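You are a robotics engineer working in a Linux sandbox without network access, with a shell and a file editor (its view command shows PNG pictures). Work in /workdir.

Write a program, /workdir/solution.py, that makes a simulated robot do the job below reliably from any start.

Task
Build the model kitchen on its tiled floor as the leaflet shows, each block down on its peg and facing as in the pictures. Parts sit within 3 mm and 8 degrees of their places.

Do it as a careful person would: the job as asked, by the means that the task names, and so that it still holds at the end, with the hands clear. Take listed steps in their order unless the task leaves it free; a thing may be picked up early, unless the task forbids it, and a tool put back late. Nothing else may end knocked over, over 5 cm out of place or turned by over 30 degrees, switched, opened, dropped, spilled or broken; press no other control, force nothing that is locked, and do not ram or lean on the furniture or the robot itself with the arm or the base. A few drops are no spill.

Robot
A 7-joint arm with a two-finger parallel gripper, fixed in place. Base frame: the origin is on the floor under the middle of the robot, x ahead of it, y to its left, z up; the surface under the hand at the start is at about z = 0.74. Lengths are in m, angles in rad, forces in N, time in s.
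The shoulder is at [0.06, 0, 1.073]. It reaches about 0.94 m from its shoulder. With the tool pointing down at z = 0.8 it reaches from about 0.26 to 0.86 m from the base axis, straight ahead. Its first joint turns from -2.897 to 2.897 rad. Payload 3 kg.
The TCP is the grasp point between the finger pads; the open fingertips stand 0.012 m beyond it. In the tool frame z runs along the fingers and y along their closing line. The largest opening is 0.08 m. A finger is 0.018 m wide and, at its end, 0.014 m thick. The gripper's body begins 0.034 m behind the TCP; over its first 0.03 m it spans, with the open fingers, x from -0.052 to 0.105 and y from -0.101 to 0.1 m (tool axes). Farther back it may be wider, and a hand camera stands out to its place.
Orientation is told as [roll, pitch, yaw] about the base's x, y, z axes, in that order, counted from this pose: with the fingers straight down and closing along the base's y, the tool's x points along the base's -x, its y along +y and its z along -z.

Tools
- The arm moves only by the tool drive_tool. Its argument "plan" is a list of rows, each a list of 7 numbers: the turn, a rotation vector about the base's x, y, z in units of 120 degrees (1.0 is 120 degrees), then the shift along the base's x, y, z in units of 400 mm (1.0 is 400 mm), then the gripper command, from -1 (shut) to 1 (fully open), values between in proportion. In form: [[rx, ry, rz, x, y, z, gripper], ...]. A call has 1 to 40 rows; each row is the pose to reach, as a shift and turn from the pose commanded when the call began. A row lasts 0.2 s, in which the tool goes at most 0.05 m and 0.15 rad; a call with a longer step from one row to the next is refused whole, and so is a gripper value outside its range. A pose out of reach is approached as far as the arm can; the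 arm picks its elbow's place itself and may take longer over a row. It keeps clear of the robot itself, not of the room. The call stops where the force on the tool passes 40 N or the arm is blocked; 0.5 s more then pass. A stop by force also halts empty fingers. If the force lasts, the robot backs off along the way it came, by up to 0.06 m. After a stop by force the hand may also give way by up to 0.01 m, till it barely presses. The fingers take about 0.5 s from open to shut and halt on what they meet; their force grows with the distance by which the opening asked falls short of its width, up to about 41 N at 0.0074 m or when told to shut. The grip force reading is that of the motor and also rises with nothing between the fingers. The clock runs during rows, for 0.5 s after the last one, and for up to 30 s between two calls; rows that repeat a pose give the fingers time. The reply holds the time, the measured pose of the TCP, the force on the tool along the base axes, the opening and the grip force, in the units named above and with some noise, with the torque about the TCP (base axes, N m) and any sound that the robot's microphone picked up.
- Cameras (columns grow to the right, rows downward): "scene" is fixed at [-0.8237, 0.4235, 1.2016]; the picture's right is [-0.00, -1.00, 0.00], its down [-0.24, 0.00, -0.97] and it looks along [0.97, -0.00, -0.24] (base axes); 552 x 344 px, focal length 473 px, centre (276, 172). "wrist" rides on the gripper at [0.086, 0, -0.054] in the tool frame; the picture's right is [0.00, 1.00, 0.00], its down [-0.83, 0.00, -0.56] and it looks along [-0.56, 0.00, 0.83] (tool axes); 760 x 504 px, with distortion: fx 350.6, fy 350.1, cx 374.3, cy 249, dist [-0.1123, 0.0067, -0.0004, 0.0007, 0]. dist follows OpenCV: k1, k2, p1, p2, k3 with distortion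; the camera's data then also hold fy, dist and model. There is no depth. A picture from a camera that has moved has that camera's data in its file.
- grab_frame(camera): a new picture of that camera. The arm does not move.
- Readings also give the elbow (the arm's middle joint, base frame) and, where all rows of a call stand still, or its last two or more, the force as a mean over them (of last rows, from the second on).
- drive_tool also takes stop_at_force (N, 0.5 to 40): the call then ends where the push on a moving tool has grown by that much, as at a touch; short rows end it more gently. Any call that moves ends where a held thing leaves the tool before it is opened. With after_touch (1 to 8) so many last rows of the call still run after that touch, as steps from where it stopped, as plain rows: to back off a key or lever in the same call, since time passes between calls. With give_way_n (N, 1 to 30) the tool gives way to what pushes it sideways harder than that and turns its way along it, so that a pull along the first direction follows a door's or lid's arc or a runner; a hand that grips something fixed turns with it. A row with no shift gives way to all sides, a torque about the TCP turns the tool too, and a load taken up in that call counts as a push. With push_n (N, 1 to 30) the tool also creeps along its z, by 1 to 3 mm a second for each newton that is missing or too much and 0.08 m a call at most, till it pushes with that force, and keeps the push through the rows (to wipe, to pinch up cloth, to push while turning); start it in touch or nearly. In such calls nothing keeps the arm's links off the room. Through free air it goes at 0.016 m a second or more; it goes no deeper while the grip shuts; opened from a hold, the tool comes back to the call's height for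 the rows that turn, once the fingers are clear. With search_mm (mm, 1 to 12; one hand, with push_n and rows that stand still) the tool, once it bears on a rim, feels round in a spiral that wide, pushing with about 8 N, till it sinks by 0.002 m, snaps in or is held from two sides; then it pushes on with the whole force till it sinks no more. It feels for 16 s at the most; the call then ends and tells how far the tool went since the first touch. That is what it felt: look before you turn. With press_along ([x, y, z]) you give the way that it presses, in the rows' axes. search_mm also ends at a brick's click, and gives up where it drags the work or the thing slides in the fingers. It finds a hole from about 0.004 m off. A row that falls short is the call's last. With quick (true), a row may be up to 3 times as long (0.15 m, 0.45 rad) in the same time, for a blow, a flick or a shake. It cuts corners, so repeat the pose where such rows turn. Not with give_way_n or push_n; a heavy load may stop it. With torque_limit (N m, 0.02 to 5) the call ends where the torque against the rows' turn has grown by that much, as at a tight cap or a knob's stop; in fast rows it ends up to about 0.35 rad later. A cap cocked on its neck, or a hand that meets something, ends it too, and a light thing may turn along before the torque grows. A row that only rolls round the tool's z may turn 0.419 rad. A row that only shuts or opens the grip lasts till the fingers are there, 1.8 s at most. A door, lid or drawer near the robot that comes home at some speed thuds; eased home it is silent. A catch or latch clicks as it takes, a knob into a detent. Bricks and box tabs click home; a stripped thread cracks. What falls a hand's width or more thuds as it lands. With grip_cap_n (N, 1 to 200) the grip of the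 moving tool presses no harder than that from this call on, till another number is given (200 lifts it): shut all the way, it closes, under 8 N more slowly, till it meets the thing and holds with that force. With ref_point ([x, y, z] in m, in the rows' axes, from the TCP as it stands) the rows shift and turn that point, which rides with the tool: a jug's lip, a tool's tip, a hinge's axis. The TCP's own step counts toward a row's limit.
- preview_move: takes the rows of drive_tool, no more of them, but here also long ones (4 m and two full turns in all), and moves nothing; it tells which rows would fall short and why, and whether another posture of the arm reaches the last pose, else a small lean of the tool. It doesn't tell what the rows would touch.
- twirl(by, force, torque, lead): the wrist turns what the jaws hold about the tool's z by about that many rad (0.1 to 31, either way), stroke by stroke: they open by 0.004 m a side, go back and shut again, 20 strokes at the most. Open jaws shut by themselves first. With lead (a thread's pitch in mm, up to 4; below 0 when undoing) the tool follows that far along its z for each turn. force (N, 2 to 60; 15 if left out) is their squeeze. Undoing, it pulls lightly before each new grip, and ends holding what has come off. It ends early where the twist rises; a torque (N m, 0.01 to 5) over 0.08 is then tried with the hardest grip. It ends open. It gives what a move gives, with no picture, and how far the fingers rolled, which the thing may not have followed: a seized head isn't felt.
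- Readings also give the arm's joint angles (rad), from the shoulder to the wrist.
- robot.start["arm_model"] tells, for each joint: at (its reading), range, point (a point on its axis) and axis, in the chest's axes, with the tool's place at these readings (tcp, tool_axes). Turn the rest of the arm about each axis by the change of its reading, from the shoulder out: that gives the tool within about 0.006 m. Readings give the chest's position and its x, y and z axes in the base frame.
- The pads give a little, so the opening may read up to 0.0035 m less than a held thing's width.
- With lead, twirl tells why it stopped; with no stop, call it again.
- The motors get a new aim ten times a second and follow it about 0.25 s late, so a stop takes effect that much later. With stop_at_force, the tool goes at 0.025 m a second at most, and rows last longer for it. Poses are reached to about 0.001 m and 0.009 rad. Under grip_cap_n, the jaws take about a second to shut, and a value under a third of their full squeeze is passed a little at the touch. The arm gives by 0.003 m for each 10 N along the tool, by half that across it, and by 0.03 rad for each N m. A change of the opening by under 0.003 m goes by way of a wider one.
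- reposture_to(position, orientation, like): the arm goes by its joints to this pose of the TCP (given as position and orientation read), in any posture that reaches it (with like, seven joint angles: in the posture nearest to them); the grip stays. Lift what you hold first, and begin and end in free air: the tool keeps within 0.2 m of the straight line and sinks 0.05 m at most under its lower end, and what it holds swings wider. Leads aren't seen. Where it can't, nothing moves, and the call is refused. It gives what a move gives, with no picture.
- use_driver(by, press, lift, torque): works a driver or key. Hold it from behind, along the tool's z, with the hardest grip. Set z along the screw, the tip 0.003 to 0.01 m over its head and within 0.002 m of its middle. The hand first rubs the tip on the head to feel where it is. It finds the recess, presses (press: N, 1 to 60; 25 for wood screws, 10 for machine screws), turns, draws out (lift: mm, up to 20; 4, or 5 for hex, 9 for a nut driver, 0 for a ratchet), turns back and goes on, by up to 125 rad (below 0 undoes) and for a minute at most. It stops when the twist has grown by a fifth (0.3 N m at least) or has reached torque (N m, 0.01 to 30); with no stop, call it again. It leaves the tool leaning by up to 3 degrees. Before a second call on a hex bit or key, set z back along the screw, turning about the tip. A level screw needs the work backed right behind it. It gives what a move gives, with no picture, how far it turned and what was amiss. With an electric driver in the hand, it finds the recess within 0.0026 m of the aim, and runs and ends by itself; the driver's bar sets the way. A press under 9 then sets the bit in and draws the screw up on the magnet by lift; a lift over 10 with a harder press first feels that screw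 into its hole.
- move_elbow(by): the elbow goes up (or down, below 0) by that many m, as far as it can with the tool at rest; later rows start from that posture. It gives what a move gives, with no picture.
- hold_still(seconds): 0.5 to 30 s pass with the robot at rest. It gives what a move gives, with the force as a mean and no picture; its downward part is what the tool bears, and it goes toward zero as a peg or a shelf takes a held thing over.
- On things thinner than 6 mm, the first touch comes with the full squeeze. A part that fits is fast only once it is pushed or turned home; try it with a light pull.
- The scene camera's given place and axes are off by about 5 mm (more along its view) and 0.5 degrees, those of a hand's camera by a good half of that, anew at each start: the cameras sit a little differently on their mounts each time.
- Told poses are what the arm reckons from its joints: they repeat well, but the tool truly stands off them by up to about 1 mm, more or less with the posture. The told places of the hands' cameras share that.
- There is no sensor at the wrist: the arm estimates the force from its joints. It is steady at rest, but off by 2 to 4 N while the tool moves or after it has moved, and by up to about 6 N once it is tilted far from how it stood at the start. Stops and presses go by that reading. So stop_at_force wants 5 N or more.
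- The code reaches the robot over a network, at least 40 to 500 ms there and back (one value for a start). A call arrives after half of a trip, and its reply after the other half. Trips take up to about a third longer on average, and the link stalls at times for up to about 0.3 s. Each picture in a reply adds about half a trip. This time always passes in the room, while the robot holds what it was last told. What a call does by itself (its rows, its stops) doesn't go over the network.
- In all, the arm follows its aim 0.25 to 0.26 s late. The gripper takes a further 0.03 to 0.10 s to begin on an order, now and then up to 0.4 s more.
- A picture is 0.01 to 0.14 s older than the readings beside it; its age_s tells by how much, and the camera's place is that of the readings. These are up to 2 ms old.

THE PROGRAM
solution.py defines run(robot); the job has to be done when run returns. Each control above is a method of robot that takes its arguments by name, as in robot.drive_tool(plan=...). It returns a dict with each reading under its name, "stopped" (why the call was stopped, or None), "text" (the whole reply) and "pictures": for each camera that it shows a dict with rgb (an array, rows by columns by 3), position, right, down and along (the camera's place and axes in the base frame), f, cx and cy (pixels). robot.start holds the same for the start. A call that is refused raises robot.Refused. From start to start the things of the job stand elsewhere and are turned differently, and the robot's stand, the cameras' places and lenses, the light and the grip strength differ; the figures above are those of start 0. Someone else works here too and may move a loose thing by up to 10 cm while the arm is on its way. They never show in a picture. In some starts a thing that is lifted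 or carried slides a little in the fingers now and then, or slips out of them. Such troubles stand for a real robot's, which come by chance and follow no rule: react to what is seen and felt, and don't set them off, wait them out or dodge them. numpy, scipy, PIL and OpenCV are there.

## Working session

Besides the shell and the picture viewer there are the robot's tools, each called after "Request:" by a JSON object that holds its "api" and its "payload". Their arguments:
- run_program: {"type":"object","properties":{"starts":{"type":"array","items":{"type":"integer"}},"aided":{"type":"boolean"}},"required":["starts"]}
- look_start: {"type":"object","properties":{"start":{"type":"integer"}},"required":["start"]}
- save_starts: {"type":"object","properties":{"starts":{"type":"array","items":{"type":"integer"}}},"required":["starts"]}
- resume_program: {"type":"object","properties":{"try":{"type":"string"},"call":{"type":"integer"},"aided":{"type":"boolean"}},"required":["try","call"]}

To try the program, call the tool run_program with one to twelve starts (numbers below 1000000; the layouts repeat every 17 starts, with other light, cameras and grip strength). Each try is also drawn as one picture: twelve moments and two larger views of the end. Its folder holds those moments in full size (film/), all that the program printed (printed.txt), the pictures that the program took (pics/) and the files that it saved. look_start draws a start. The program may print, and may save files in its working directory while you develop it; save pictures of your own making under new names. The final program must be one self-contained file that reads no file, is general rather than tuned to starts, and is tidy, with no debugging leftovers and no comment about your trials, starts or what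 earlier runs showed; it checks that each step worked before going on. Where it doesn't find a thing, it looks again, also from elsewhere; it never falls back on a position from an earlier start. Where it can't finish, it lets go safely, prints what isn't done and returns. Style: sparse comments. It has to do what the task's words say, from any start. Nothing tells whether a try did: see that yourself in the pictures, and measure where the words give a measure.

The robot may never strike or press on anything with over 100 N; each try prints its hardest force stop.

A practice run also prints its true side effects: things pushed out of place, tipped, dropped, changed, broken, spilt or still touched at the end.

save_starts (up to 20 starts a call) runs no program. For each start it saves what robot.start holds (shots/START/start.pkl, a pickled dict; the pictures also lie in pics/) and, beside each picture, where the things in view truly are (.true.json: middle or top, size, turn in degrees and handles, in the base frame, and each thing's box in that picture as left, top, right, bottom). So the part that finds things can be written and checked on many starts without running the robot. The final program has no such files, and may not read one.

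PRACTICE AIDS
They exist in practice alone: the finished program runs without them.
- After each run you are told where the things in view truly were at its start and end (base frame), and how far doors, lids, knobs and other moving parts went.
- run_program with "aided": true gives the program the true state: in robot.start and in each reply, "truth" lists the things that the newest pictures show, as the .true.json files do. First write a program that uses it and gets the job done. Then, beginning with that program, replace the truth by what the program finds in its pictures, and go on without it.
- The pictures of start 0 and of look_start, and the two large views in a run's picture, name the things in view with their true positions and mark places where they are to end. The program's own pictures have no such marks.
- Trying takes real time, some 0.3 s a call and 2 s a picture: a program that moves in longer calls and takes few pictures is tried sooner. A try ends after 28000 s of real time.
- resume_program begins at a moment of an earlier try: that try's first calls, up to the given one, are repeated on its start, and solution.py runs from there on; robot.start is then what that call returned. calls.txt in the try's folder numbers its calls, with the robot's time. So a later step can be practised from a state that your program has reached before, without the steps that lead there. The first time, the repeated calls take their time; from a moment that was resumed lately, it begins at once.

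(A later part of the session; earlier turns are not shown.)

```bash
cd /workdir; cat src/50_scout.py
```

```text
# ---------------------------------------------------------------- looking

WHOLE_BENCH = (-0.72, -0.24), (0.78, 0.42)
SURVEY = (((0.08, 0.02, 0.3), (0.3, 0.08), 1.3), ((0.22, 0.14, 0.35), (0.24, 0.18), 0), ((0.44, 0.14, 0.35), (0.45, 0.18), 0),
          ((0.6, 0.0, 0.33), (0.42, 0.06), -1.2), ((0.44, -0.17, 0.33), (0.46, 0.0), 0), ((0.22, -0.19, 0.33), (0.24, -0.02), 0))
FACES = list(itertools.product(range(3), (-1, 1)))


class Scout:
    """Takes the pictures that keep the scene up to date. `amiss` lists the spots that want a new look."""

    def __init__(self, arm, scene):
        self.arm, self.scene, self.amiss, self.surveys = arm, scene, [], 0

    def keep_high(self, level):
        """Keeps the hand above the tallest block, wherever that may stand."""
        arm = self.arm
        self.scene.unknown = Boxes(pose(p=(0, 0, level)), (2, 2, 0.15))
        lowest = apply(arm.T, hand(arm.grip).corners())[:, 2].min()
        if lowest < level + 0.17:
            arm.follow([shifted(arm.T, (level + 0.17 - lowest) * UP)])
        arm.grip = WIDEST

    def look_from_any(self, poses):
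        """A picture from the first of these poses that the arm can get to, or None."""
        arm, obstacles = self.arm, self.scene.obstacles()
        slack, gap = arm.room(poses, obstacles)
        for T in poses[(slack > 0.1) & (gap > 0) & (hand(WIDEST).clearance(poses, obstacles) > 0.018)][:8]:
            if arm.travel(T, obstacles, WIDEST):
                return arm.look()
        return None

    def look_from(self, frame, eye, target, bearing):
        """A picture from as near to the wanted place as the arm can get."""
        arm, eye, target = self.arm, apply(frame, eye), apply(frame, target)
        pull, swing, rise = grid(np.arange(-0.06, 0.25, 0.02), np.arange(-1.2, 1.3, 0.3), (0, 0.025, 0.05)).reshape(-1, 3).T
        eyes = eye + pull[:, None] * unit((arm.chain.shoulder - eye) * (1, 1, 0)) + rise[:, None] * UP
        poses = arm.aimed(eyes, target, heading(frame) + bearing + swing)
        return self.look_from_any(poses[np.argsort(np.abs(pull) + 0.06 * np.abs(swing) + rise)]) or arm.look()

    def find_bench(self):
        arm, scene = self.arm, self.scene
        level, bearing = BENCH_HEIGHT - TABLE_LEVEL, arm.chain.bearing(arm.T)
        self.keep_high(level + MAT_LEVEL)
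        for swing in (0, -0.5, 0.5, -1.0, 1.0, -1.5, 1.5):
            frame = pose(turn_z(np.clip(bearing + swing, -1.7, 1.7)), (*arm.chain.shoulder[:2], level))
            floor, clarity = find_floor(self.look_from(frame, (0.40, 0, 0.42), (0.49, 0, 0), 0), level)
            if clarity > 0.15:
                break
        else:
            raise Unfinished("the tiled floor was not found")
        facing = floor @ pose(turn_z(math.pi * (floor[:3, 1] @ (floor[:3, 3] - arm.chain.shoulder) < 0)))
        views = [self.look_from(facing, eye, (0, 0, 0), bearing) for eye, bearing in
                 (((0.17, 0, 0.27), math.pi), ((-0.17, 0, 0.27), 0), ((0, -0.05, 0.28), math.pi / 2), ((0, -0.16, 0.24), math.pi / 2))]
        floor, mount = calibrate(views, floor)
        arm.adopt(views, mount, floor_grey(views, floor))
        scene.bench = bench = Bench(views, floor, arm.chain.shoulder)
        views.append(self.look_from(bench.frame, (0, 0.0, 0.3), (0, 0.29, 0.08), math.pi / 2))
        bench.find_leaflet(views[3:])
        views += self.survey()
        bench.find_surroundings(views)
        self.update(views, *WHOLE_BENCH)
        if scene.missing():
            self.update(self.survey(), *WHOLE_BENCH)

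    def survey(self):
        """Pictures of the whole bench, from other places each time."""
        frame = self.scene.bench.frame
        shift = 0.05 * min(self.surveys, 1) * np.array([math.cos(2.4 * self.surveys), math.sin(2.4 * self.surveys), 0])
        self.surveys += 1
        self.keep_high(frame[2, 3])
        views = [self.look_from(frame, shift + (0, 0.08, 0.33), (0, 0.13, 0), math.pi / 2)]
        for side, (eye, target, swing) in itertools.product((-1, 1), SURVEY):
            views.append(self.look_from(frame, shift + np.multiply(eye, (side, 1, 1)), (side * target[0], target[1], 0), math.pi / 2 - side * swing))
        return views

    def recover(self):
        """Looks round the spot where something is amiss, and over the whole bench if a block stays missing."""
        frame, spot = self.scene.bench.frame, self.amiss[-1]
        x, y, _ = apply(inverse(frame), spot)
        self.keep_high(frame[2, 3])
        views = [self.look_from(frame, (x + dx, min(y + dy, 0.16), 0.3), (x, y, 0), math.pi / 2 + swing)
                 for dx, dy, swing in ((-0.16, 0, -1.0), (-0.06, -0.14, 0), (0.06, -0.14, 0), (0.16, 0, 1.0), (0, 0.07, 0))]
        self.amiss = [other for other in self.amiss if np.linalg.norm(other - spot) > 0.1]
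        self.update(views, np.maximum((x - 0.24, y - 0.24), WHOLE_BENCH[0]), np.minimum((x + 0.24, y + 0.24), WHOLE_BENCH[1]))
        if self.scene.missing() and not self.amiss:
            self.update(self.survey(), *WHOLE_BENCH)

    def update(self, views, low, high):
        """Drops the blocks that are no longer where they were, and searches a part of the bench for the missing ones."""
        scene, bench = self.scene, self.scene.bench
        scene.parts = [part for part in scene.parts if not self.absent(part, views)]
        kinds = [kind for kind in scene.missing() if kind not in SMALL]
        found = Search(bench, views, low, high).find(kinds, scene.parts) if kinds else []
        scene.parts += found
        for part in found:
            near = nearest_views(views, part.centre, 8)
            part.T = refit(part, near[:6], scene.occluders(part), bench)[0]
            orient(part, near, scene.occluders(part), close=False)
            part.views = near[1::-1]
        for kind in SMALL:
            if kind in scene.missing():
                spots = leftovers(bench, views, scene.parts, low, high, 0.012)
                fits = [find_small(kind, spot, bench, views, scene.parts) for spot in spots[:4]]
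                scene.parts += [part for rating, part in sorted(fits, key=lambda pair: -pair[0])[:1] if rating > 0.95]
        scene.unknown = Boxes()

    def absent(self, part, views, held=Boxes()):
        outline, others = part.kind.outline, self.scene.occluders(part) + held
        views = nearest_views(views, part.centre, 3)
        share, amount = agreement(outline, fit(outline, part.T, views, others, (5, 3, 2), 1.5 * TIGHT), views, others)
        return amount > 0.15 * outline.size * len(views) and share < (0.2 if part.slot else 0.3)

    def lose(self, part, why):
        self.scene.parts.remove(part)
        self.amiss.append(part.centre)
        raise Mishap(f"the {part.kind.name} {why}")

    def watch(self, view, spot, held=Boxes()):
        """Checks that the loose blocks round a spot are still where they were."""
        for part in self.scene.loose():
            if np.linalg.norm(part.centre - spot) < 0.16 and self.absent(part, [view], held):
                self.lose(part, "is no longer where it was")

    def track(self, part, view):
        """Refines a block's pose on a close picture."""
        outline, others, bench = part.kind.outline, self.scene.occluders(part), self.scene.bench
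        if len(outline.visible(view, part.T, others)[0]) < 0.1 * outline.size:
            return
        T, share = refit(part, [view], others, bench)
        unmoved = agreement(outline, fit(outline, part.T, [view], others, (5, 3, 2), TIGHT), [view], others)[0]
        if max(share, unmoved) < 0.4:
            self.lose(part, "is not where it was")
        if share > unmoved + 0.1:
            part.T, part.views = T, []
        part.views = part.views[-2:] + [view]
        part.T = refit(part, part.views, others, bench)[0]

    def close_look(self, part, views):
        """A close picture of the faces that may be the block's front and have not been seen well, or None."""
        arm, kind, others = self.arm, part.kind, self.scene.occluders(part)
        normals = np.array([sign * part.T[:3, axis] for axis, sign in FACES])
        points = np.array([apply(part.T, face_points(kind.half, axis, sign, (-0.7, 0, 0.7))) for axis, sign in FACES])

        def quality(eye):
            sight = eye - points.mean(1)
            shown = 1 - others.hide(eye, points.reshape(-1, 3)).reshape(6, -1).mean(1)
            return np.clip(((unit(sight) * normals).sum(1) - 0.22) / 0.3, 0, 1) * shown ** 2 / np.maximum(np.linalg.norm(sight, axis=1), 0.15)

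        fronts = np.array([-(part.T @ Q)[:3, 1] for Q in [np.eye(4)] + part.rivals])
        wanted = np.where((normals @ fronts.T > 0.9).any(1), 1.0, 0.25) / (1 + 0.6 * sum(quality(view.eye) for view in views))
        away, elevation, azimuth = grid((0.15, 0.19, 0.24, 0.3), np.radians((26, 36, 48, 62)), np.arange(16) * math.pi / 8).reshape(-1, 3).T
        eyes = part.centre - away[:, None] * np.column_stack([np.cos(elevation) * np.cos(azimuth), np.cos(elevation) * np.sin(azimuth), -np.sin(elevation)])
        poses = arm.aimed(eyes, part.centre, azimuth)
        gains = np.array([quality(eye) @ wanted for eye in eyes]) * (1 - 0.04 * np.abs(arm.chain.split(poses)[0] - arm.chain.split(arm.T)[0]))
        for view in views:
            gains *= np.minimum(np.linalg.norm(eyes - view.eye, axis=1) / 0.1, 1)
        return self.look_from_any(poses[np.argsort(-gains)][:(gains > 0).sum()])

    def inspect(self, part):
        """Takes close pictures of a block until it is plain how it lies, or no further picture helps."""
        scene, views = self.scene, []
        part.inspections += 1
        while len(views) < 6:
            view = self.close_look(part, views)
            if view is None:
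                break
            views.append(view)
            others = scene.occluders(part)
            if part.kind not in SMALL or len(views) > 3:
                self.track(part, view)
                orient(part, [view], others, close=True)
            elif len(views) == 3:
                part.T, share = refind_small(part, scene.bench, views, [other for other in scene.parts if other is not part])
                if share < 0.35:
                    self.lose(part, "is not where it was")
                part.ways, part.views = Part(part.kind, part.T).ways, list(views)
                orient(part, views, others, close=True)
            else:
                continue
            if not part.rivals:
                break
        part.inspected = True

    def locate(self, slot, view, hiding):
        """A slot's pose as one picture shows it, by the kitchen round it and by the block below."""
        scene, floor = self.scene, self.scene.bench.floor
        others = hiding + solids(scene.loose())
        outline = Outline(FLOOR + solids(scene.built()).moved(inverse(floor)), 0.003, TILE_LINES)
        outline = outline.near(slot.T[:3, 3] - slot.kind.half * UP, 0.13)
        seen = fit(outline, floor, [view], others, (7, 5, 3, 2), np.repeat([0.0015, 0.005], 3))
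        share, amount = agreement(outline, seen, [view], others)
        if share < 0.25 and amount > 60:
            self.amiss.append(floor[:3, 3])
            raise Mishap("the kitchen is not where it was")
        if slot.on is None:
            return seen @ slot.T
        others += solids(part for part in scene.built() if part.slot is not slot.on)
        below = fit(slot.on.kind.outline, seen @ slot.on.T, [view], others, (3, 2, 2), np.array([3e-4, 3e-4, 1e-4, 1e-3, 1e-3, 0.01]))
        return below @ inverse(slot.on.T) @ slot.T

    def misfit(self, part, slot, view):
        """A block's pose near its slot, how well the picture bears that out, and how far its edges are off."""
        kind, others = part.kind, self.scene.occluders(part)
        place = self.locate(slot, view, part.boxes)
        place = min(place @ kind.likenesses, key=lambda T: angle_between(T, part.T))
        T = fit(kind.outline, place, [view], others, (8, 5, 3, 2), np.repeat([0.0015, 0.03], 3))
        seen = kind.outline.points[kind.outline.visible(view, T, others)[0]]
        return T, agreement(kind.outline, T, [view], others)[0], np.linalg.norm(apply(T, seen) - apply(place, seen), axis=1).max(initial=0)

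    def check_kitchen(self):
        """Looks over the finished kitchen; True if every block is still in its place."""
        scene = self.scene
        self.keep_high(scene.bench.frame[2, 3])
        views = [self.look_from(scene.bench.floor, (x, -0.13, 0.27), (0.2 * x, 0.02, 0.05), math.pi / 2 + 4 * x) for x in (-0.13, 0, 0.13)]
        scene.unknown = Boxes()
        for part in scene.built():
            if self.absent(part, views):
                self.lose(part, "has left its place")
        return True
```

```bash
cd /workdir; cat src/60_job.py; cat dev/logger.py; cat dev/ed.py; cat dev/build.sh
```

```text
# ---------------------------------------------------------------- the job

HOVER, ABOVE_PEG = 0.018, 0.009
IN_HAND, SLID = np.array([[0.0005, 0.0005, 0.001, 0.004, 0.02, 0.004], [0.0015, 0.0005, 0.004, 0.004, 0.08, 0.004]])


class Builder:
    """`held` is the block in the hand, and `hold` its pose in the tool's frame."""

    def __init__(self, robot):
        self.arm, self.scene = Arm(robot), Scene()
        self.scout, self.planner = Scout(self.arm, self.scene), Planner(self.arm, self.scene)
        self.held, self.hold, self.grasp = None, None, None

    def build(self):
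        self.scout.find_bench()
        mishaps = 0
        for _ in range(250):
            try:
                if self.held:
                    self.set_down()
                elif self.scout.amiss:
                    self.scout.recover()
                elif self.scene.open_slots():
                    self.advance(self.scene.open_slots()[0])
                elif self.scout.check_kitchen():
                    return
            except Mishap as mishap:
                print(f"Trying again: {mishap}.")
                mishaps += 1
                if mishaps > 25:
                    break
                self.back_off()
        raise Unfinished("too much went wrong")

    def advance(self, slot):
        """Inspects a block or moves one, whichever is next needed to fill the slot."""
        scene, planner = self.scene, self.planner
        if not any(part.kind is slot.kind for part in scene.loose()):
            if self.scout.surveys > 5:
                raise Unfinished(f"the {slot.kind.name} was not found")
            return self.scout.update(self.scout.survey(), *WHOLE_BENCH)
        move = planner.rescue()
        for part in sorted((part for part in scene.loose() if part.kind is slot.kind), key=lambda part: distance(part.T, scene.place(slot))):
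            if not move and not part.inspected:
                return self.scout.inspect(part)
            if not move and part.rivals and part.inspections < 2:
                move = planner.aside(part, part.boxes.grown(0.03))
            move = move or planner.towards(part, slot)
        if not move:
            raise Unfinished(f"no way was found to bring the {slot.kind.name} to its place")
        if not move.part.inspected:
            return self.scout.inspect(move.part)
        self.take(move.part, move.grasp)
        self.put(move.goal, move.slot)

    def travel(self, target, opening):
        if not self.arm.travel(target, self.scene.obstacles(), opening):
            self.planner.failures.append(target)
            self.check_grip()
            raise Mishap("the arm did not get where it was sent")

    def opening(self, tool, width, obstacles, most):
        """As wide an opening round a block as the things beside it allow."""
        poses = backed(tool, np.array([0, 0.02, 0.04])[:, None])
        openings = np.minimum(width + np.arange(2 * FINGER_TRAVEL, most + MM, 0.002), WIDEST)
        gaps = np.array([fingers(opening).clearance(poses, obstacles).min() for opening in openings])
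        return openings[np.flatnonzero(gaps >= np.minimum(gaps[0] - 0.0003, (openings - width) / 2))[-1]]

    def take(self, part, grasp):
        arm, scene = self.arm, self.scene
        planned, widest = skewed(part.T @ grasp.pose, part.skew), across(grasp.width, part.skew)
        opening = self.opening(planned, widest, scene.obstacles(part), 0.012 if grasp.by_peg else 0.022)
        self.travel(backed(planned, STAND_OFF), opening)
        view = arm.look()
        self.scout.track(part, view)
        self.scout.watch(view, part.centre)
        tool = skewed(part.T @ grasp.pose, part.skew)
        if distance(tool, planned) > 0.006 or angle_between(tool, planned) > 0.12:
            raise Mishap(f"the {part.kind.name} lies otherwise than it seemed")
        ground = fingers(opening).clearance(tool[None], scene.bench.fixtures())[0]
        tool = shifted(tool, (0.003 if grasp.by_peg else np.clip(0.0012 - ground, 0, 0.002)) * UP)
        arm.follow([backed(tool, STAND_OFF - 0.005)])
        if not (arm.creep(backed(tool, 0.004), 0.004) and arm.creep(tool, 0.002)) or grasp.by_peg and not arm.touch(0.012):
            self.planner.failures.append(tool)
            arm.follow([backed(arm.T, STAND_OFF)], 0.01)
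            self.scout.lose(part, "could not be reached")
        arm.set_grip(0.0)
        if not max(grasp.width - 0.004, 0.001) < arm.width < widest + 0.002:
            arm.set_grip(opening)
            arm.follow([backed(arm.T, STAND_OFF)], 0.01)
            self.scout.lose(part, "was not gripped")
        scene.parts.remove(part)
        part.moves, part.views = part.moves + 1, []
        self.held, self.hold, self.grasp = part, inverse(grasp.pose), grasp
        if not part.skew:
            actual = inverse(arm.T) @ part.T
            pitch = turn_vector(actual[:3, :3] @ grasp.pose[:3, :3]) * (0, 1, 0)
            self.hold = twisted(self.hold, np.r_[(actual - self.hold)[:3, 3] * (1, 0, 1), pitch], self.hold[:3, 3])
        arm.follow([shifted(arm.T, (0.012 if grasp.by_peg else 0.025) * UP)], 0.008)
        self.check_hold(loose=bool(part.skew or grasp.makeshift))

    def check_grip(self):
        arm, part = self.arm, self.held
        if part and arm.width < max(self.grasp.width - 0.0055, 0.001):
            self.held, arm.load = None, Boxes()
            self.scout.amiss.append(apply(arm.T, self.hold[:3, 3]))
            raise Mishap(f"the {part.kind.name} slipped out of the fingers")

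    def check_hold(self, loose=False):
        """Measures how the block sits in the fingers, where it may have slid down. Returns the picture."""
        self.check_grip()
        arm, view = self.arm, self.arm.look()
        tool = view.told @ inverse(arm.camera)
        level = pose(turn_z(math.atan2(-tool[0, 1], tool[1, 1])), tool[:3, 3])
        outline, before = self.held.kind.seamed, inverse(level) @ tool @ self.hold
        views, others = [view.within(level)], self.scene.others().grown(0.001).moved(inverse(level))

        def rated(T, reaches, play):
            T = fit(outline, T, views, others, reaches, SNUG if loose else play)
            x, _, z = (T - before)[:3, 3]
            return agreement(outline, T, views, others)[0] - min(20 * math.hypot(x, max(z, 0)), 0.15), T

        share, T = rated(before, (8, 5, 3, 2), IN_HAND)
        least = share + 0.07
        for enough, xs, drops, angles in ((0.85, (-2, 0, 2), (0, 3, 6, 10), [0]), (0.62, range(-12, 13, 4), range(0, 31, 5), np.arange(-3, 4) / 5)):
            for step in grid(np.multiply(xs, MM), [0], np.multiply(drops, -MM), [0], angles, [0]).reshape(-1, 6) if share < enough else ():
                other = rated(twisted(before, step, np.zeros(3)), (12, 8, 5, 3, 2), SLID)
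                share, T = other if other[0] > max(share, least) else (share, T)
        self.hold, self.share = inverse(tool) @ level @ T, share
        arm.load = self.held.kind.boxes.moved(self.hold)
        return view

    def hover_pose(self, goal):
        """A tool pose a little above the goal, and aside from it where that gives more room."""
        shape, obstacles, tool = self.arm.shape(), self.scene.obstacles(), goal @ inverse(self.hold)
        offsets = grid((-12, -6, -3, 0, 3, 6, 12), (-24, -12, 0, 12, 24), [0]).reshape(-1, 3) * MM @ goal[:3, :3].T

        def gaps(shifts, cap):
            return shape.clearance(shifted(tool, shifts.reshape(-1, 3)), obstacles, cap).reshape(len(offsets), -1).min(1)

        coming = gaps(offsets[:, None] + np.outer((HOVER, 0.04, 0.08, 0.14), UP), 0.01)
        sliding = gaps(offsets[:, None] * np.array([0.35, 0.7, 1])[:, None] + ABOVE_PEG * UP, 0.003)
        return shifted(tool, offsets[np.argmax(coming + 3 * sliding - 0.15 * np.linalg.norm(offsets, axis=1))] + HOVER * UP)

    def put(self, goal, slot, leeway=0.006):
        """Takes the block to a slot or a free place, where it may come to bear `leeway` higher than expected."""
        arm, scene, part = self.arm, self.scene, self.held
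        for attempt in range(4):
            if attempt:
                arm.follow([shifted(arm.T, ABOVE_PEG * UP), self.hover_pose(goal)], 0.005)
            else:
                self.travel(self.hover_pose(goal), 0.0)
            view = self.check_hold()
            self.scout.watch(view, goal[:3, 3], arm.load.moved(arm.T))
            if slot:
                places = self.scout.locate(slot, view, arm.load.moved(arm.T)) @ part.kind.likenesses
                goal = min(places, key=lambda T: angle_between(T, goal))
            if self.lower(goal, feel=slot is not None and attempt > 1) < (0.0025 if slot else leeway):
                return self.release(goal, slot)
            if not slot:
                scene.unknown += part.kind.body.moved(goal).grown(0.01)
                self.scout.amiss.append(goal[:3, 3])
                break
        self.planner.failures.append(goal @ self.grasp.pose)
        raise Mishap(f"the {part.kind.name} did not go down")

    def lower(self, goal, feel):
        """Lowers the block until it bears, and tells how far above the goal that is."""
        arm, tool = self.arm, goal @ inverse(self.hold)
        above = shifted(tool, ABOVE_PEG * UP)
        aside = (apply(arm.T, self.hold[:3, 3]) - goal[:3, 3]) * (1, 1, 0)
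        if arm.creep(shifted(above, aside), 0.003) and arm.creep(above, 0.003):
            arm.settle(above, apply(self.hold, -self.held.kind.half * UP))
            for _ in range(3):
                before = arm.T[2, 3]
                touched = arm.touch(before - tool[2, 3] + 0.015)
                if not touched or arm.T[2, 3] < tool[2, 3] + 0.0012 or arm.T[2, 3] > before - 0.0004:
                    break
            if feel and arm.T[2, 3] > tool[2, 3] + 0.0025:
                arm.feel_for_hole()
        self.check_grip()
        return arm.T[2, 3] - tool[2, 3]

    def release(self, goal, slot):
        arm, scene, part = self.arm, self.scene, self.held
        part.T, part.inspected = goal, not part.rivals
        arm.set_grip(self.opening(arm.T, arm.width, scene.obstacles(), 0.012))
        self.held, arm.load = None, Boxes()
        scene.parts.append(part)
        arm.follow([backed(arm.T, 0.01), backed(arm.T, STAND_OFF)], 0.012)
        view = arm.look()
        if slot is None:
            return self.scout.track(part, view)
        scene.parts.remove(part)
        T, share, off = self.scout.misfit(part, slot, view)
        scene.parts.append(part)
        if share < 0.3:
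            self.scout.lose(part, "did not stay in its place")
        if off > 0.004:
            part.T = T
            raise Mishap(f"the {part.kind.name} does not sit right")
        part.T, part.slot = scene.place(slot), slot

    def set_down(self):
        """Puts the block in the hand on any free place."""
        arm, part = self.arm, self.held
        self.check_hold()
        part.T = arm.T @ self.hold
        grasps = np.rec.array([(inverse(self.hold), self.grasp.width, self.grasp.contact, False, False)], GRASP)
        move = self.planner.shifting(part, grasps, np.zeros(1), self.scene.kitchen())
        if not np.isfinite(move.cost):
            grasps.pose[0] = self.grasp.pose
            move = self.planner.shifting(part, grasps, np.zeros(1), self.scene.kitchen())
        if not np.isfinite(move.cost):
            raise Unfinished(f"no free place was found for the {part.kind.name}")
        self.put(move.goal, None, HOVER - 0.003)

    def back_off(self):
        self.arm.creep(shifted(self.arm.T, 0.03 * UP), 0.005)

    def leave(self):
        """Lets go of what is still held, where it bears on something, and takes the hand clear."""
        arm = self.arm
        if self.held:
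            arm.touch(0.3)
            arm.set_grip(min(arm.width + 0.012, WIDEST))
            arm.follow([backed(arm.T, STAND_OFF)], 0.012)
        self.scout.keep_high(BENCH_HEIGHT + 0.06)


def run(robot):
    builder = Builder(robot)
    try:
        builder.build()
        print("The kitchen is built.")
    except (Unfinished, Mishap, robot.Refused) as reason:
        print(f"Stopped: {reason}. Not in place: {', '.join(slot.kind.name for slot in builder.scene.open_slots())}.")
    builder.leave()


import pickle, time, traceback
class Logged:
    def __init__(self, robot):
        self._r, self._n, self._f, self.pics = robot, 0, open('log.txt', 'w', buffering=1), 0
        self.start, self.Refused, self.t = robot.start, robot.Refused, 0
    def note(self, *a): print('#', *a, file=self._f)
    def __getattr__(self, name):
        def call(**k):
            r = getattr(self._r, name)(**k); self._n += 1; self.t = r.get('t', self.t)
            o = {a: b for a, b in k.items() if a not in ('plan', 'camera')}
            if name == 'grab_frame': self.pics += 1; print(' ', self._n, 'pic', self.pics, file=self._f)
            elif 'position' in r:
                print(' ', self._n, f"t={r['t']:.0f} cpu={time.process_time():.0f} n={len(k.get('plan', ()))}", o or '', r['position'], 'w', r['width'], 'F', r['contact_force'], 'q', *[f'{q:.1f}' for q in r['joint angles']], str(r['stopped'] or '')[:75], str(r.get('sound') or r.get('sounds') or ''), file=self._f)
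            return r
        return call
def _fmt(x, B):
    if isinstance(x, Part): return f'<{x.kind.name} {_fmt(x.T, B)} riv{len(x.rivals)}>'
    if isinstance(x, (Slot,)): return 'slot'
    if isinstance(x, Move): return f'Move({x.cost:.1f} {_fmt(x.part, B)} -> {_fmt(x.goal, B)} {"SLOT" if x.slot else "aside"})'
    if isinstance(x, np.record): return f'grasp(w{x.width*1000:.0f} c{x.contact:.2f}{" P" if x.by_peg else " H" if x.makeshift else ""} at{np.round(x.pose[:3,3]*1000)} z{np.round(x.pose[:3,2],2)} x{np.round(x.pose[:3,0],1)})'
    if isinstance(x, np.ndarray) and x.shape == (4, 4):
        L = inverse(B.scene.bench.floor) @ x if B.scene.bench else x
        return f'({L[0,3]*1000:.1f},{L[1,3]*1000:.1f},{L[2,3]*1000:.1f} y{math.degrees(heading(L)):.1f} t{math.degrees(math.acos(np.clip(L[2,2],-1,1))):.1f})'
    if isinstance(x, tuple): return ' '.join(_fmt(y, B) for y in x)
    if isinstance(x, (float, np.floating)): return f'{x:.4f}'
    if isinstance(x, (View, list, Boxes)): return ''
    return str(x)
_run, _Builder = run, Builder
def run(robot):
    global Builder
    R = Logged(robot); B = _Builder(R); Builder = lambda robot: B; states = []
    if 'RESUME' in globals(): RESUME(B)
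    def trace(obj, name, before=False, extra=None, only=None):
        f = getattr(obj, name)
        def g(*a, **k):
            if before: R.note(name, _fmt(a, B))
            try: r = f(*a, **k)
            except (Mishap, Unfinished) as e:
                if not getattr(e, 'told', 0): R.note('!!', name, e); e.told = 1
                raise
            if not before and (not only or only(r)): R.note(name, _fmt(a, B), '=>', _fmt(r, B), extra(*a) if extra else '')
            return r
        setattr(obj, name, g)
    def state():
        return dict(call=R._n, pic=R.pics, T=B.arm.T, width=B.arm.width, hold=B.hold, held=B.held and B.held.kind.name, floor=B.scene.bench and B.scene.bench.floor,
                    parts=[(p.kind.name, p.T, p.slot and B.scene.slots.index(p.slot), p.ways, p.inspected) for p in B.scene.parts])
    look = B.arm.look
    def look2():
        v = look(); states.append(state()); v.number = R.pics
        d = (v.told @ inverse(B.arm.camera))[:3, 3] - B.arm.T[:3, 3]
        if B.scene.bench and np.abs(d).max() > 0.0005: R.note('creep', np.round(d * 1000, 1))
        return v
    B.arm.look = look2
    def holdinfo(*a):
        D = B.hold @ B.grasp.pose
        return f'share {B.share:.2f} d {np.round((B.hold[:3,3]-inverse(B.grasp.pose)[:3,3])*1000,1)} rot {np.round(np.degrees(turn_vector(D[:3,:3])),1)}'
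    for n in ('take', 'put', 'set_down'): trace(B, n, True)
    for n in ('inspect', 'recover', 'check_kitchen'): trace(B.scout, n, True)
    trace(B, 'check_hold', extra=holdinfo); trace(B, 'lower', extra=lambda goal, *a: _fmt(B.arm.T @ B.hold, B)); trace(B, 'travel', only=lambda r: 0)
    trace(B.scout, 'update', extra=lambda *a: 'missing ' + str([k.name for k in B.scene.missing()]) + '\n# ' + '\n# '.join(_fmt(p, B) for p in B.scene.loose()))
    trace(B.scout, 'track', only=lambda r: 0); trace(B.scout, 'locate', only=lambda r: 0); trace(B.scout, 'misfit'); trace(B.scout, 'watch', only=lambda r: 0); trace(B.arm, 'route', only=lambda r: r is None)
    G = globals()
    for n in ('refit', 'find_small', 'refind_small'):
        def w(f=G[n], n=n):
            def g(*a, **k):
                r = f(*a, **k)
                if not len(B.scene.unknown) or n == 'find_small': R.note('   ', n, _fmt(r, B))
                return r
            return g
        G[n] = w()
    o = G['orient']
    def o2(part, views, others, close):
        o(part, views, others, close)
        if close: R.note('    orient', part.kind.name, np.round(sorted([-x for x, Q in part.ways])[:5], 1))
    G['orient'] = o2
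    ag = G['agreement']; last = [None]
    def ag2(*a, **k):
        last[0] = ag(*a, **k); return last[0]
    G['agreement'] = ag2
    trace(B.scout, 'absent', extra=lambda p, *a: f'{last[0][0]:.2f} {last[0][1]/len(p.kind.outline.points):.2f}', only=lambda r: r or last[0][0] < .45 and last[0][1] > 30)
    loc = B.scout.locate
    def loc2(*a):
        r = loc(*a)
        if last[0][0] < .55: R.note('    locate share', np.round(last[0], 2))
        return r
    B.scout.locate = loc2
    seen = collections.Counter(); back = B.back_off
    def back2():
        import sys
        key = str(sys.exc_info()[1]); seen[key] += 1
        if seen[key] > 4 or R.t > 3500: raise Unfinished('DEV abort')
        back()
    B.back_off = back2
    try: _run(R)
    except Exception:
        R.note(traceback.format_exc()); print(traceback.format_exc()[-900:])
    finally:
        print(f't={R.t:.0f} cpu={time.process_time():.0f} pics={R.pics} open={len(B.scene.open_slots())}')
        b = B.scene.bench
        pickle.dump(dict(states=states, mount=B.arm.mount, camera=B.arm.camera, grey=B.arm.grey, offset=B.arm.offset,
                         bench=b and {k: (v.poses, v.halves) if isinstance(v, Boxes) else v for k, v in vars(b).items()}), open('log.pkl', 'wb'))
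def sub(p,a,b,n=1):
    s=open(p).read(); assert a in s,(p,a); open(p,'w').write(s.replace(a,b) if n==0 else s.replace(a,b,n))
def span(p,a,b=None):
    s=open(p).read(); i=s.index(a); return s[i:s.index(b,i)] if b else s[i:]
def rep(p,a,b,new): sub(p,span(p,a,b),new)
import glob
HEAD,PARTS,VIEW,BENCH,KINDS,FIND,CHAIN,ARM,PLAN,SCOUT,JOB=sorted(glob.glob('/workdir/src/*.py'))
#!/bin/bash
cd /workdir; cat src/*.py $1 > solution.py; python3 -m py_compile solution.py
```

```bash
cd /workdir; cat src/30_find.py
```

```text
# ---------------------------------------------------------------- finding blocks

class Part:
    """A block. `ways` lists the turns of its frame that fit its shape, each with its log odds against the present one."""

    def __init__(self, kind, T):
        self.kind, self.T, self.slot = kind, T, None
        self.ways = [(0.0, Q) for Q in pose(kind.turns(0.004))]
        self.views, self.inspected, self.inspections, self.moves, self.skew = [], False, 0, 0, 0.0

    @property
    def rivals(self):
        """The other ways round that are not yet ruled out."""
        return [Q for odds, Q in self.ways if odds > -9 and min(angle_between(Q, same) for same in self.kind.likenesses) > 1]

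    @property
    def centre(self):
        return self.T[:3, 3]

    @property
    def boxes(self):
        return self.kind.boxes.moved(self.T)


def solids(parts):
    return join(part.boxes for part in parts)


def nearest_views(views, point, count):
    """The pictures that show the point from nearest by."""
    showing = [view for view in views if view.shows(view.project(point + 0.006 * CORNERS)).all()]
    return sorted(showing, key=lambda view: np.linalg.norm(view.eye - point))[:count]


def colour_match(tints, colour, upward=1.0):
    """How like a colour the tints are; faces that look sideways are darker and take on the ground's hue."""
    aside = 1 - upward
    spread = np.float32([*(0.03 + 0.1 * np.abs(colour[:2]) + 0.02 * (colour[2] < -0.4) + 0.08 * aside), 0.3 + 0.1 * aside])
    return np.exp(-0.5 * np.square((tints - colour + np.float32([0, 0.05, 0.55]) * aside) / spread).sum(-1))


def face_points(half, axis, sign, steps):
    return np.roll(grid(steps, steps, [sign]).reshape(-1, 3), axis + 1, 1) * half


def resting_turns(kind, tilts):
    """The ways in which a block's body may lie, or lean by these angles."""
    shapes = {tuple(np.abs(R) @ kind.half): R for R in QUARTER_TURNS}
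    result = []
    for (half, R), tilt in itertools.product(shapes.items(), tilts):
        if tilt == 0 and half[0] < half[1] or half[2] > 3 * min(half) and kind.half[2] < half[2]:
            continue
        lean = turn([0, tilt, 0]) @ R
        span = 2 * math.pi if tilt else math.pi / (2 if half[0] == half[1] else 1)
        radius = np.linalg.norm((CORNERS * kind.half @ lean.T)[:, :2], axis=1).max()
        result.append(turn_z(np.linspace(0, span, math.ceil(span / min(0.3, 0.007 / radius)), endpoint=False)) @ lean)
    return np.concatenate(result)


class Search:
    """Looks for blocks in a part of the bench, by the colour of their upper faces and by their edges."""

    CELL = np.array([0.004, 0.004, 0.006])

    def __init__(self, bench, views, low, high):
        self.bench, self.views, self.origin = bench, views, np.r_[low, -0.003]
        self.cells = grid(*(np.arange(*span) for span in zip(self.origin, np.r_[high, 0.175], self.CELL)))
        points = apply(bench.frame, self.cells)
        self.taken = np.stack([share(views, points[:, :, k], [THING]) > 0.5 for k in range(points.shape[2])], 2)
        self.taken &= ndimage.binary_dilation(self.taken[:, :, :4].any(2), iterations=12)[..., None]
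        self.taken[self.taken] = ~bench.occluders().contain(points[self.taken])
        self.points = points[self.taken]

    def leave_out(self, parts):
        """Gathers the tints of the taken cells, but for those that known blocks account for."""
        self.others, self.tints = self.bench.occluders() + solids(parts), []
        for view in self.views:
            uv = view.project(self.points)
            shown = view.lookup(view.free * ~view.silhouette(solids(parts)), uv) > 0
            self.tints.append((np.flatnonzero(shown), view.lookup(view.tints, uv[shown])))

    def colour_volume(self, colour):
        match, seen = np.zeros(len(self.points), np.float32), np.full(len(self.points), 0.8, np.float32)
        for shown, tints in self.tints:
            match[shown] += colour_match(tints, colour)
            seen[shown] += 1
        volume = np.zeros(self.taken.shape, np.float32)
        volume[self.taken] = match / seen
        return volume

    def seeds(self, kind, tilts, count=5000):
        """Poses on the ground whose upper faces have the block's colour, unlike what is round them."""
        bench, size, volume = self.bench, np.array(self.taken.shape), self.colour_volume(kind.colour)
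        i, j = np.nonzero(ndimage.maximum_filter(volume.max(2), 5 + int(0.02 * max(tilts) / self.CELL[0])) > 0.25)
        places = apply(bench.frame, self.cells[i, j, 0])
        usable = ~bench.trays.contain(places) & bench.table.grown((0.005, 0.005, 1)).contain(places)
        i, j, places = i[usable], j[usable], places[usable]
        ground, found = bench.level(places), []

        def match(cells, offsets):
            at = np.clip(np.rint(cells[:, None] + offsets / self.CELL).astype(int), 0, size - 1)
            return volume[at[..., 0], at[..., 1], at[..., 2]].mean(1)

        for R in resting_turns(kind, tilts):
            axis = np.abs(R[2]).argmax()
            face = face_points(1.0, axis, np.sign(R[2, axis]), (-1, 0, 1))
            spread = face * (np.arange(3) != axis)
            height = ground + np.abs(R[2]) @ kind.half
            cells = np.column_stack([i, j, (height - bench.frame[2, 3] - self.origin[2]) / self.CELL[2]])
            inner = match(cells, (face - 0.3 * spread) * kind.half @ R.T)
            good = np.flatnonzero(inner > 0.15)
            score = inner[good] - 0.7 * match(cells[good], (face * kind.half + 0.008 * spread)[spread.any(1)] @ R.T)
            best = np.argsort(-score)[:count // 10]
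            found.append((score[best], pose(bench.frame[:3, :3] @ R, np.column_stack([places[good[best], :2], height[good[best]]]))))
        scores, poses = (np.concatenate(column) for column in zip(*found))
        best = np.argsort(-scores)[:count]
        return poses[best], np.maximum(scores[best], 0.02)

    def candidates(self, kind, tilts, count):
        poses, scores = self.seeds(kind, tilts)
        regions = np.rint(poses[:, :3, 3] / 0.05)
        for region in np.unique(regions, axis=0):
            inside = (regions == region).all(1)
            views = nearest_views(self.views, poses[inside, :3, 3].mean(0), 5)
            scores[inside] = scores[inside] ** 0.3 * rough_score(kind.half, views, poses[inside])
        extents = np.einsum("nij,j,nkj->nik", poses[:, :3, :3], kind.half, poses[:, :3, :3])
        for _ in range(count):
            if not (scores > 0.1).any():
                return
            k = scores.argmax()
            alike = np.abs(extents - extents[k]).max((1, 2)) < 0.1 * kind.half.max()
            scores[alike & (np.linalg.norm(poses[:, :3, 3] - poses[k, :3, 3], axis=1) < 0.012)] = 0
            views = nearest_views(self.views, poses[k, :3, 3], 5)
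            spread = 0.004, min(0.15, 0.006 / kind.half.max())
            T = climb(functools.partial(rough_score, kind.half, views), kind.half, poses[k:k + 1], spread, tries=70)[0][0]
            part = Part(kind, fit(kind.plain, T, views, self.others, (5, 3, 2, 2)))
            rating = rate(part, self.views, self.others)
            scores[kind.body.moved(part.T).contain(poses[:, :3, 3])] *= 0.85 if rating < 0.65 else 0.6
            yield rating, part

    def find(self, kinds, known):
        """Finds as many as it can of the kinds (which may repeat): first the plain cases, then the hard ones."""
        found, kinds = [], list(kinds)
        for tilts, least in (((0,), 0.66), ((0,), 0.6), ((0, 0.3, 0.6, 0.9), 0.5)):
            if kinds:
                self.leave_out(known + found)
            pool = [pair for kind in dict.fromkeys(kinds) for pair in self.candidates(kind, tilts, 8 + 4 * kinds.count(kind))]
            for rating, part in sorted(pool, key=lambda pair: -pair[0] - 2 * pair[1].kind.half.sum()):
                others = self.bench.occluders() + solids(known + found)
                if rating > least - 0.12 and part.kind in kinds and self.rests(part, others) and rate(part, self.views, others) > least:
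                    found.append(part)
                    kinds.remove(part.kind)
        return found

    def rests(self, part, others):
        """Whether a block may be where it seems to be: not in the ground or in another one, nor in the air."""
        corners = part.kind.body.moved(part.T).corners()
        gap = part.kind.body.clearance(part.T[None], others)[0]
        if np.abs(part.T[2, :3]).max() > 0.997:
            grounded = corners[:, 2].min() < self.bench.level(part.centre[None], 0.004)[0] + 0.006
        else:
            grounded = (corners[:, 2] - self.bench.level(corners, 0.008)).min() < 0.007
        return (grounded or gap < 0.002) and gap > -0.005 and (corners[:, 2] - self.bench.level(corners, -0.008)).min() > -0.006


def rate(part, views, others):
    """How well the pictures bear out a block: the share of its edges that is found, less if its colour is wrong."""
    kind, views = part.kind, nearest_views(views, part.centre, 6)
    match = total = 1e-6
    for axis, sign, view in itertools.product(range(3), (-1, 1), views):
        normal = sign * part.T[:3, axis]
        weight = unit(view.eye - part.centre - normal * kind.half[axis]) @ normal / kind.half[axis]
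        if weight > 0:
            points = apply(part.T, face_points(kind.half, axis, sign, np.linspace(-0.8, 0.8, 4)))
            uv = view.project(points)
            uv = uv[view.shows(uv) & ~others.hide(view.eye, points)]
            match += weight * colour_match(view.lookup(view.tints, uv), kind.colour, float(normal[2])).sum()
            total += weight * len(uv)
    edges, amount = agreement(kind.plain, part.T, views, others)
    return edges * min(1.0, amount / len(kind.plain.points) * 1.5) * min(1.0, match / total / 0.35) ** 0.5 + 0.1 * (match / total - 0.5)


def leftovers(bench, views, parts, low, high, size):
    """Spots, best first, where something of about this size stands that no known thing accounts for."""
    cell = 0.003
    points = apply(bench.frame, grid(*(np.arange(a, b, cell) for a, b in zip(low, high)), [0.0])[:, :, 0])
    points[..., 2] = bench.level(points.reshape(-1, 3)).reshape(points.shape[:2]) + 0.011
    known = (solids(parts) + bench.backdrop()).grown(0.003)
    cover = np.array([view.lookup(view.cover * ~view.silhouette(known), view.project(points)) for view in views])
    taken = (cover == THING).sum(0) / ((cover != HIDDEN).sum(0) + 1.0)
    contrast = ndimage.uniform_filter(taken, round(size / cell)) - ndimage.uniform_filter(taken, round(4 * size / cell) + 1)
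    peaks = (contrast == ndimage.maximum_filter(contrast, 15)) & (contrast > 0.3)
    spots = points[peaks][np.argsort(-contrast[peaks])]
    return spots[bench.table.grown(UP).contain(spots) & ~known.grown(0.004).contain(spots)] if len(spots) else spots


def find_small(kind, spot, bench, views, parts):
    """Fits a small block to the silhouettes and edges round a spot. Returns how well it fits, and the block."""
    cell, views, others = 0.00125, nearest_views(views, spot, 7), bench.occluders() + solids(parts)
    origin = spot - (0.06, 0.06, 0.03)
    points = origin + grid(np.arange(96), np.arange(96), np.arange(56)).reshape(-1, 3) * cell
    taken, shown = np.zeros((2, len(points)))
    for view in views:
        cover = view.lookup(view.cover * ~view.silhouette(bench.backdrop() + solids(parts)), view.project(points))
        cover[bench.mat.hide(view.eye, points) & ~bench.mat.contain(points)] = HIDDEN
        taken, shown = taken + (cover == THING), shown + (cover != HIDDEN)
    volume = ndimage.gaussian_filter((taken / (shown + 0.3)).reshape(96, 96, 56) ** 1.5, 0.7)
    samples, weights = kind.probes

    def score(poses):
        at = np.clip(np.rint((apply(poses, samples) - origin) / cell).astype(int), 0, np.array(volume.shape) - 1)
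        corners = apply(poses, kind.boxes.corners())
        gap = (corners[..., 2] - bench.level(corners.reshape(-1, 3), -0.002).reshape(len(poses), -1)).min(1)
        return volume[at[..., 0], at[..., 1], at[..., 2]] @ weights - 25 * np.abs(gap) + 0.05 * poses[:, 2, 2]

    places = spot + grid(*[np.arange(-0.015, 0.016, 0.003)] * 2, [0.0]).reshape(-1, 3)
    seeds = []
    for R in (turn_z(np.arange(6) * math.pi / 12)[:, None] @ QUARTER_TURNS).reshape(-1, 3, 3):
        places[:, 2] = bench.level(places) - (kind.boxes.corners() @ R[2]).min()
        seeds.append(pose(R, places[score(pose(R, places)).argmax()]))
    seeds = np.array(seeds)[np.argsort(-score(np.array(seeds)))]
    seeds = np.concatenate([seeds[seeds[:, 2, 2] > 0.5][:8], seeds[seeds[:, 2, 2] < 0.5][:12]])
    poses, scores = climb(score, kind.half, seeds, (0.002, 0.15), rounds=9, tries=60)
    chosen = np.r_[np.argsort(-scores[:8])[:5], 8 + np.argsort(-scores[8:])[:6]]
    refined = [fit(kind.outline, T, views, others, (6, 4, 3, 2, 2), np.repeat([0.003, 0.15], 3)) for T in poses[chosen]]
    ratings = score(np.array(refined)) + [agreement(kind.outline, T, views, others)[0] for T in refined]
    return ratings.max(), Part(kind, refined[ratings.argmax()])


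def refind_small(part, bench, views, parts):
    """A small block's pose by its edges in close pictures, and their agreement."""
    outline, others = part.kind.outline, bench.occluders() + solids(parts)
    guesses = [find_small(part.kind, part.centre, bench, views, parts)[1].T]
    guesses += [pose(R @ T[:3, :3], T[:3, 3]) for T in (part.T, guesses[0]) for R in turn_z(np.arange(12) * math.pi / 6)]
    fits = [fit(outline, T, views, others, (8, 5, 3, 2, 2), np.repeat([0.003, 0.2], 3)) for T in guesses]
    T = max(fits, key=lambda T: support(outline, T, views, others))
    return T, agreement(outline, T, views, others)[0]


def orient(part, views, others, close):
    """Weighs the ways in which a block may lie against further pictures, and turns its frame the likeliest way."""
    kind, fits, options = part.kind, {}, []
    for odds, Q in part.ways:
        shape = tuple(np.abs(Q[:3, :3]) @ kind.half)
        if shape not in fits:
            T = fit(kind.plain, part.T @ Q, part.views or views[:6], others, (6, 4, 3, 2), SNUG)
            fits[shape] = np.array([T] + [fit(kind.plain, T, [view], others, (3, 2), TIGHT) for view in views]) @ Q.T
        T, *seen = fits[shape] @ Q
        marks = sum(pattern.evidence(S, view, others.grown(0.002)) for pattern in kind.patterns for S, view in zip(seen, views))
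        edges = [support(kind.outline, S, [view], others) for S, view in zip(seen[:6], views)]
        odds += 2500 * min(kind.extras.clearance(T[None], others, 0.0)[0] + 0.0015, 0) * close
        options.append((odds + (marks + 25 * sum(edges) if close else 0.6 * marks + 5 * sum(edges) + 3 * T[2, 2]), Q, T))
    best, turned, part.T = max(options, key=lambda option: option[0])
    part.ways = [(odds - best, turned.T @ Q) for odds, Q, _ in options]


def laid_flat(kind, T, bench):
    """The pose that a block takes if it tips onto its lowest face."""
    axis = np.abs(T[2, :3]).argmax()
    up = T[:3, axis] * np.sign(T[2, axis])
    R = turn(unit(np.cross(up, UP)) * math.acos(min(1.0, up[2]))) @ T[:3, :3]
    foot = T[:3, 3] - up * kind.half[axis]
    return pose(R, (*foot[:2], bench.level(foot[None])[0] + kind.half[axis]))


def refit(part, views, others, bench):
    """Fits a block's pose afresh, flat on the ground unless the pictures say otherwise. Returns it and their agreement."""
    outline, reaches = part.kind.outline, (10, 7, 5, 3, 2)
    free = fit(outline, part.T, views, others, reaches, SNUG)
    flat = fit(outline, laid_flat(part.kind, free, bench), views, others, reaches, SNUG * SLIDING)
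    flat = fit(outline, flat, views, others, (2,), TIGHT * (1, 1, 0.3, 0.1, 0.1, 1))
    shares = [agreement(outline, T, views, others)[0] for T in (free, flat)]
    return (flat, shares[1]) if shares[1] > shares[0] - 0.06 else (free, shares[0])


class Scene:
    """What is known of the bench and the blocks on it. `unknown` is the space in which unseen blocks may stand."""

    def __init__(self):
        self.bench, self.unknown, self.parts, self.slots = None, Boxes(), [], leaflet_steps()

    def place(self, slot):
        return self.bench.floor @ slot.T

    def loose(self):
        return [part for part in self.parts if part.slot is None]

    def built(self):
        return [part for part in self.parts if part.slot is not None]

    def open_slots(self):
        return [slot for slot in self.slots if all(part.slot is not slot for part in self.parts)]

    def missing(self):
        return list((collections.Counter(slot.kind for slot in self.slots) - collections.Counter(part.kind for part in self.parts)).elements())

    def others(self, part=None):
        return solids(other for other in self.parts if other is not part)

    def obstacles(self, without=None):
        return self.unknown + self.others(without) + (self.bench.fixtures() if self.bench else Boxes())

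    def occluders(self, without=None):
        return self.bench.occluders() + self.others(without)

    def kitchen(self, before=None):
        """The blocks as they will stand when it is that slot's turn."""
        return join(slot.kind.boxes.moved(self.place(slot)) for slot in self.slots[:self.slots.index(before) if before else None])
```

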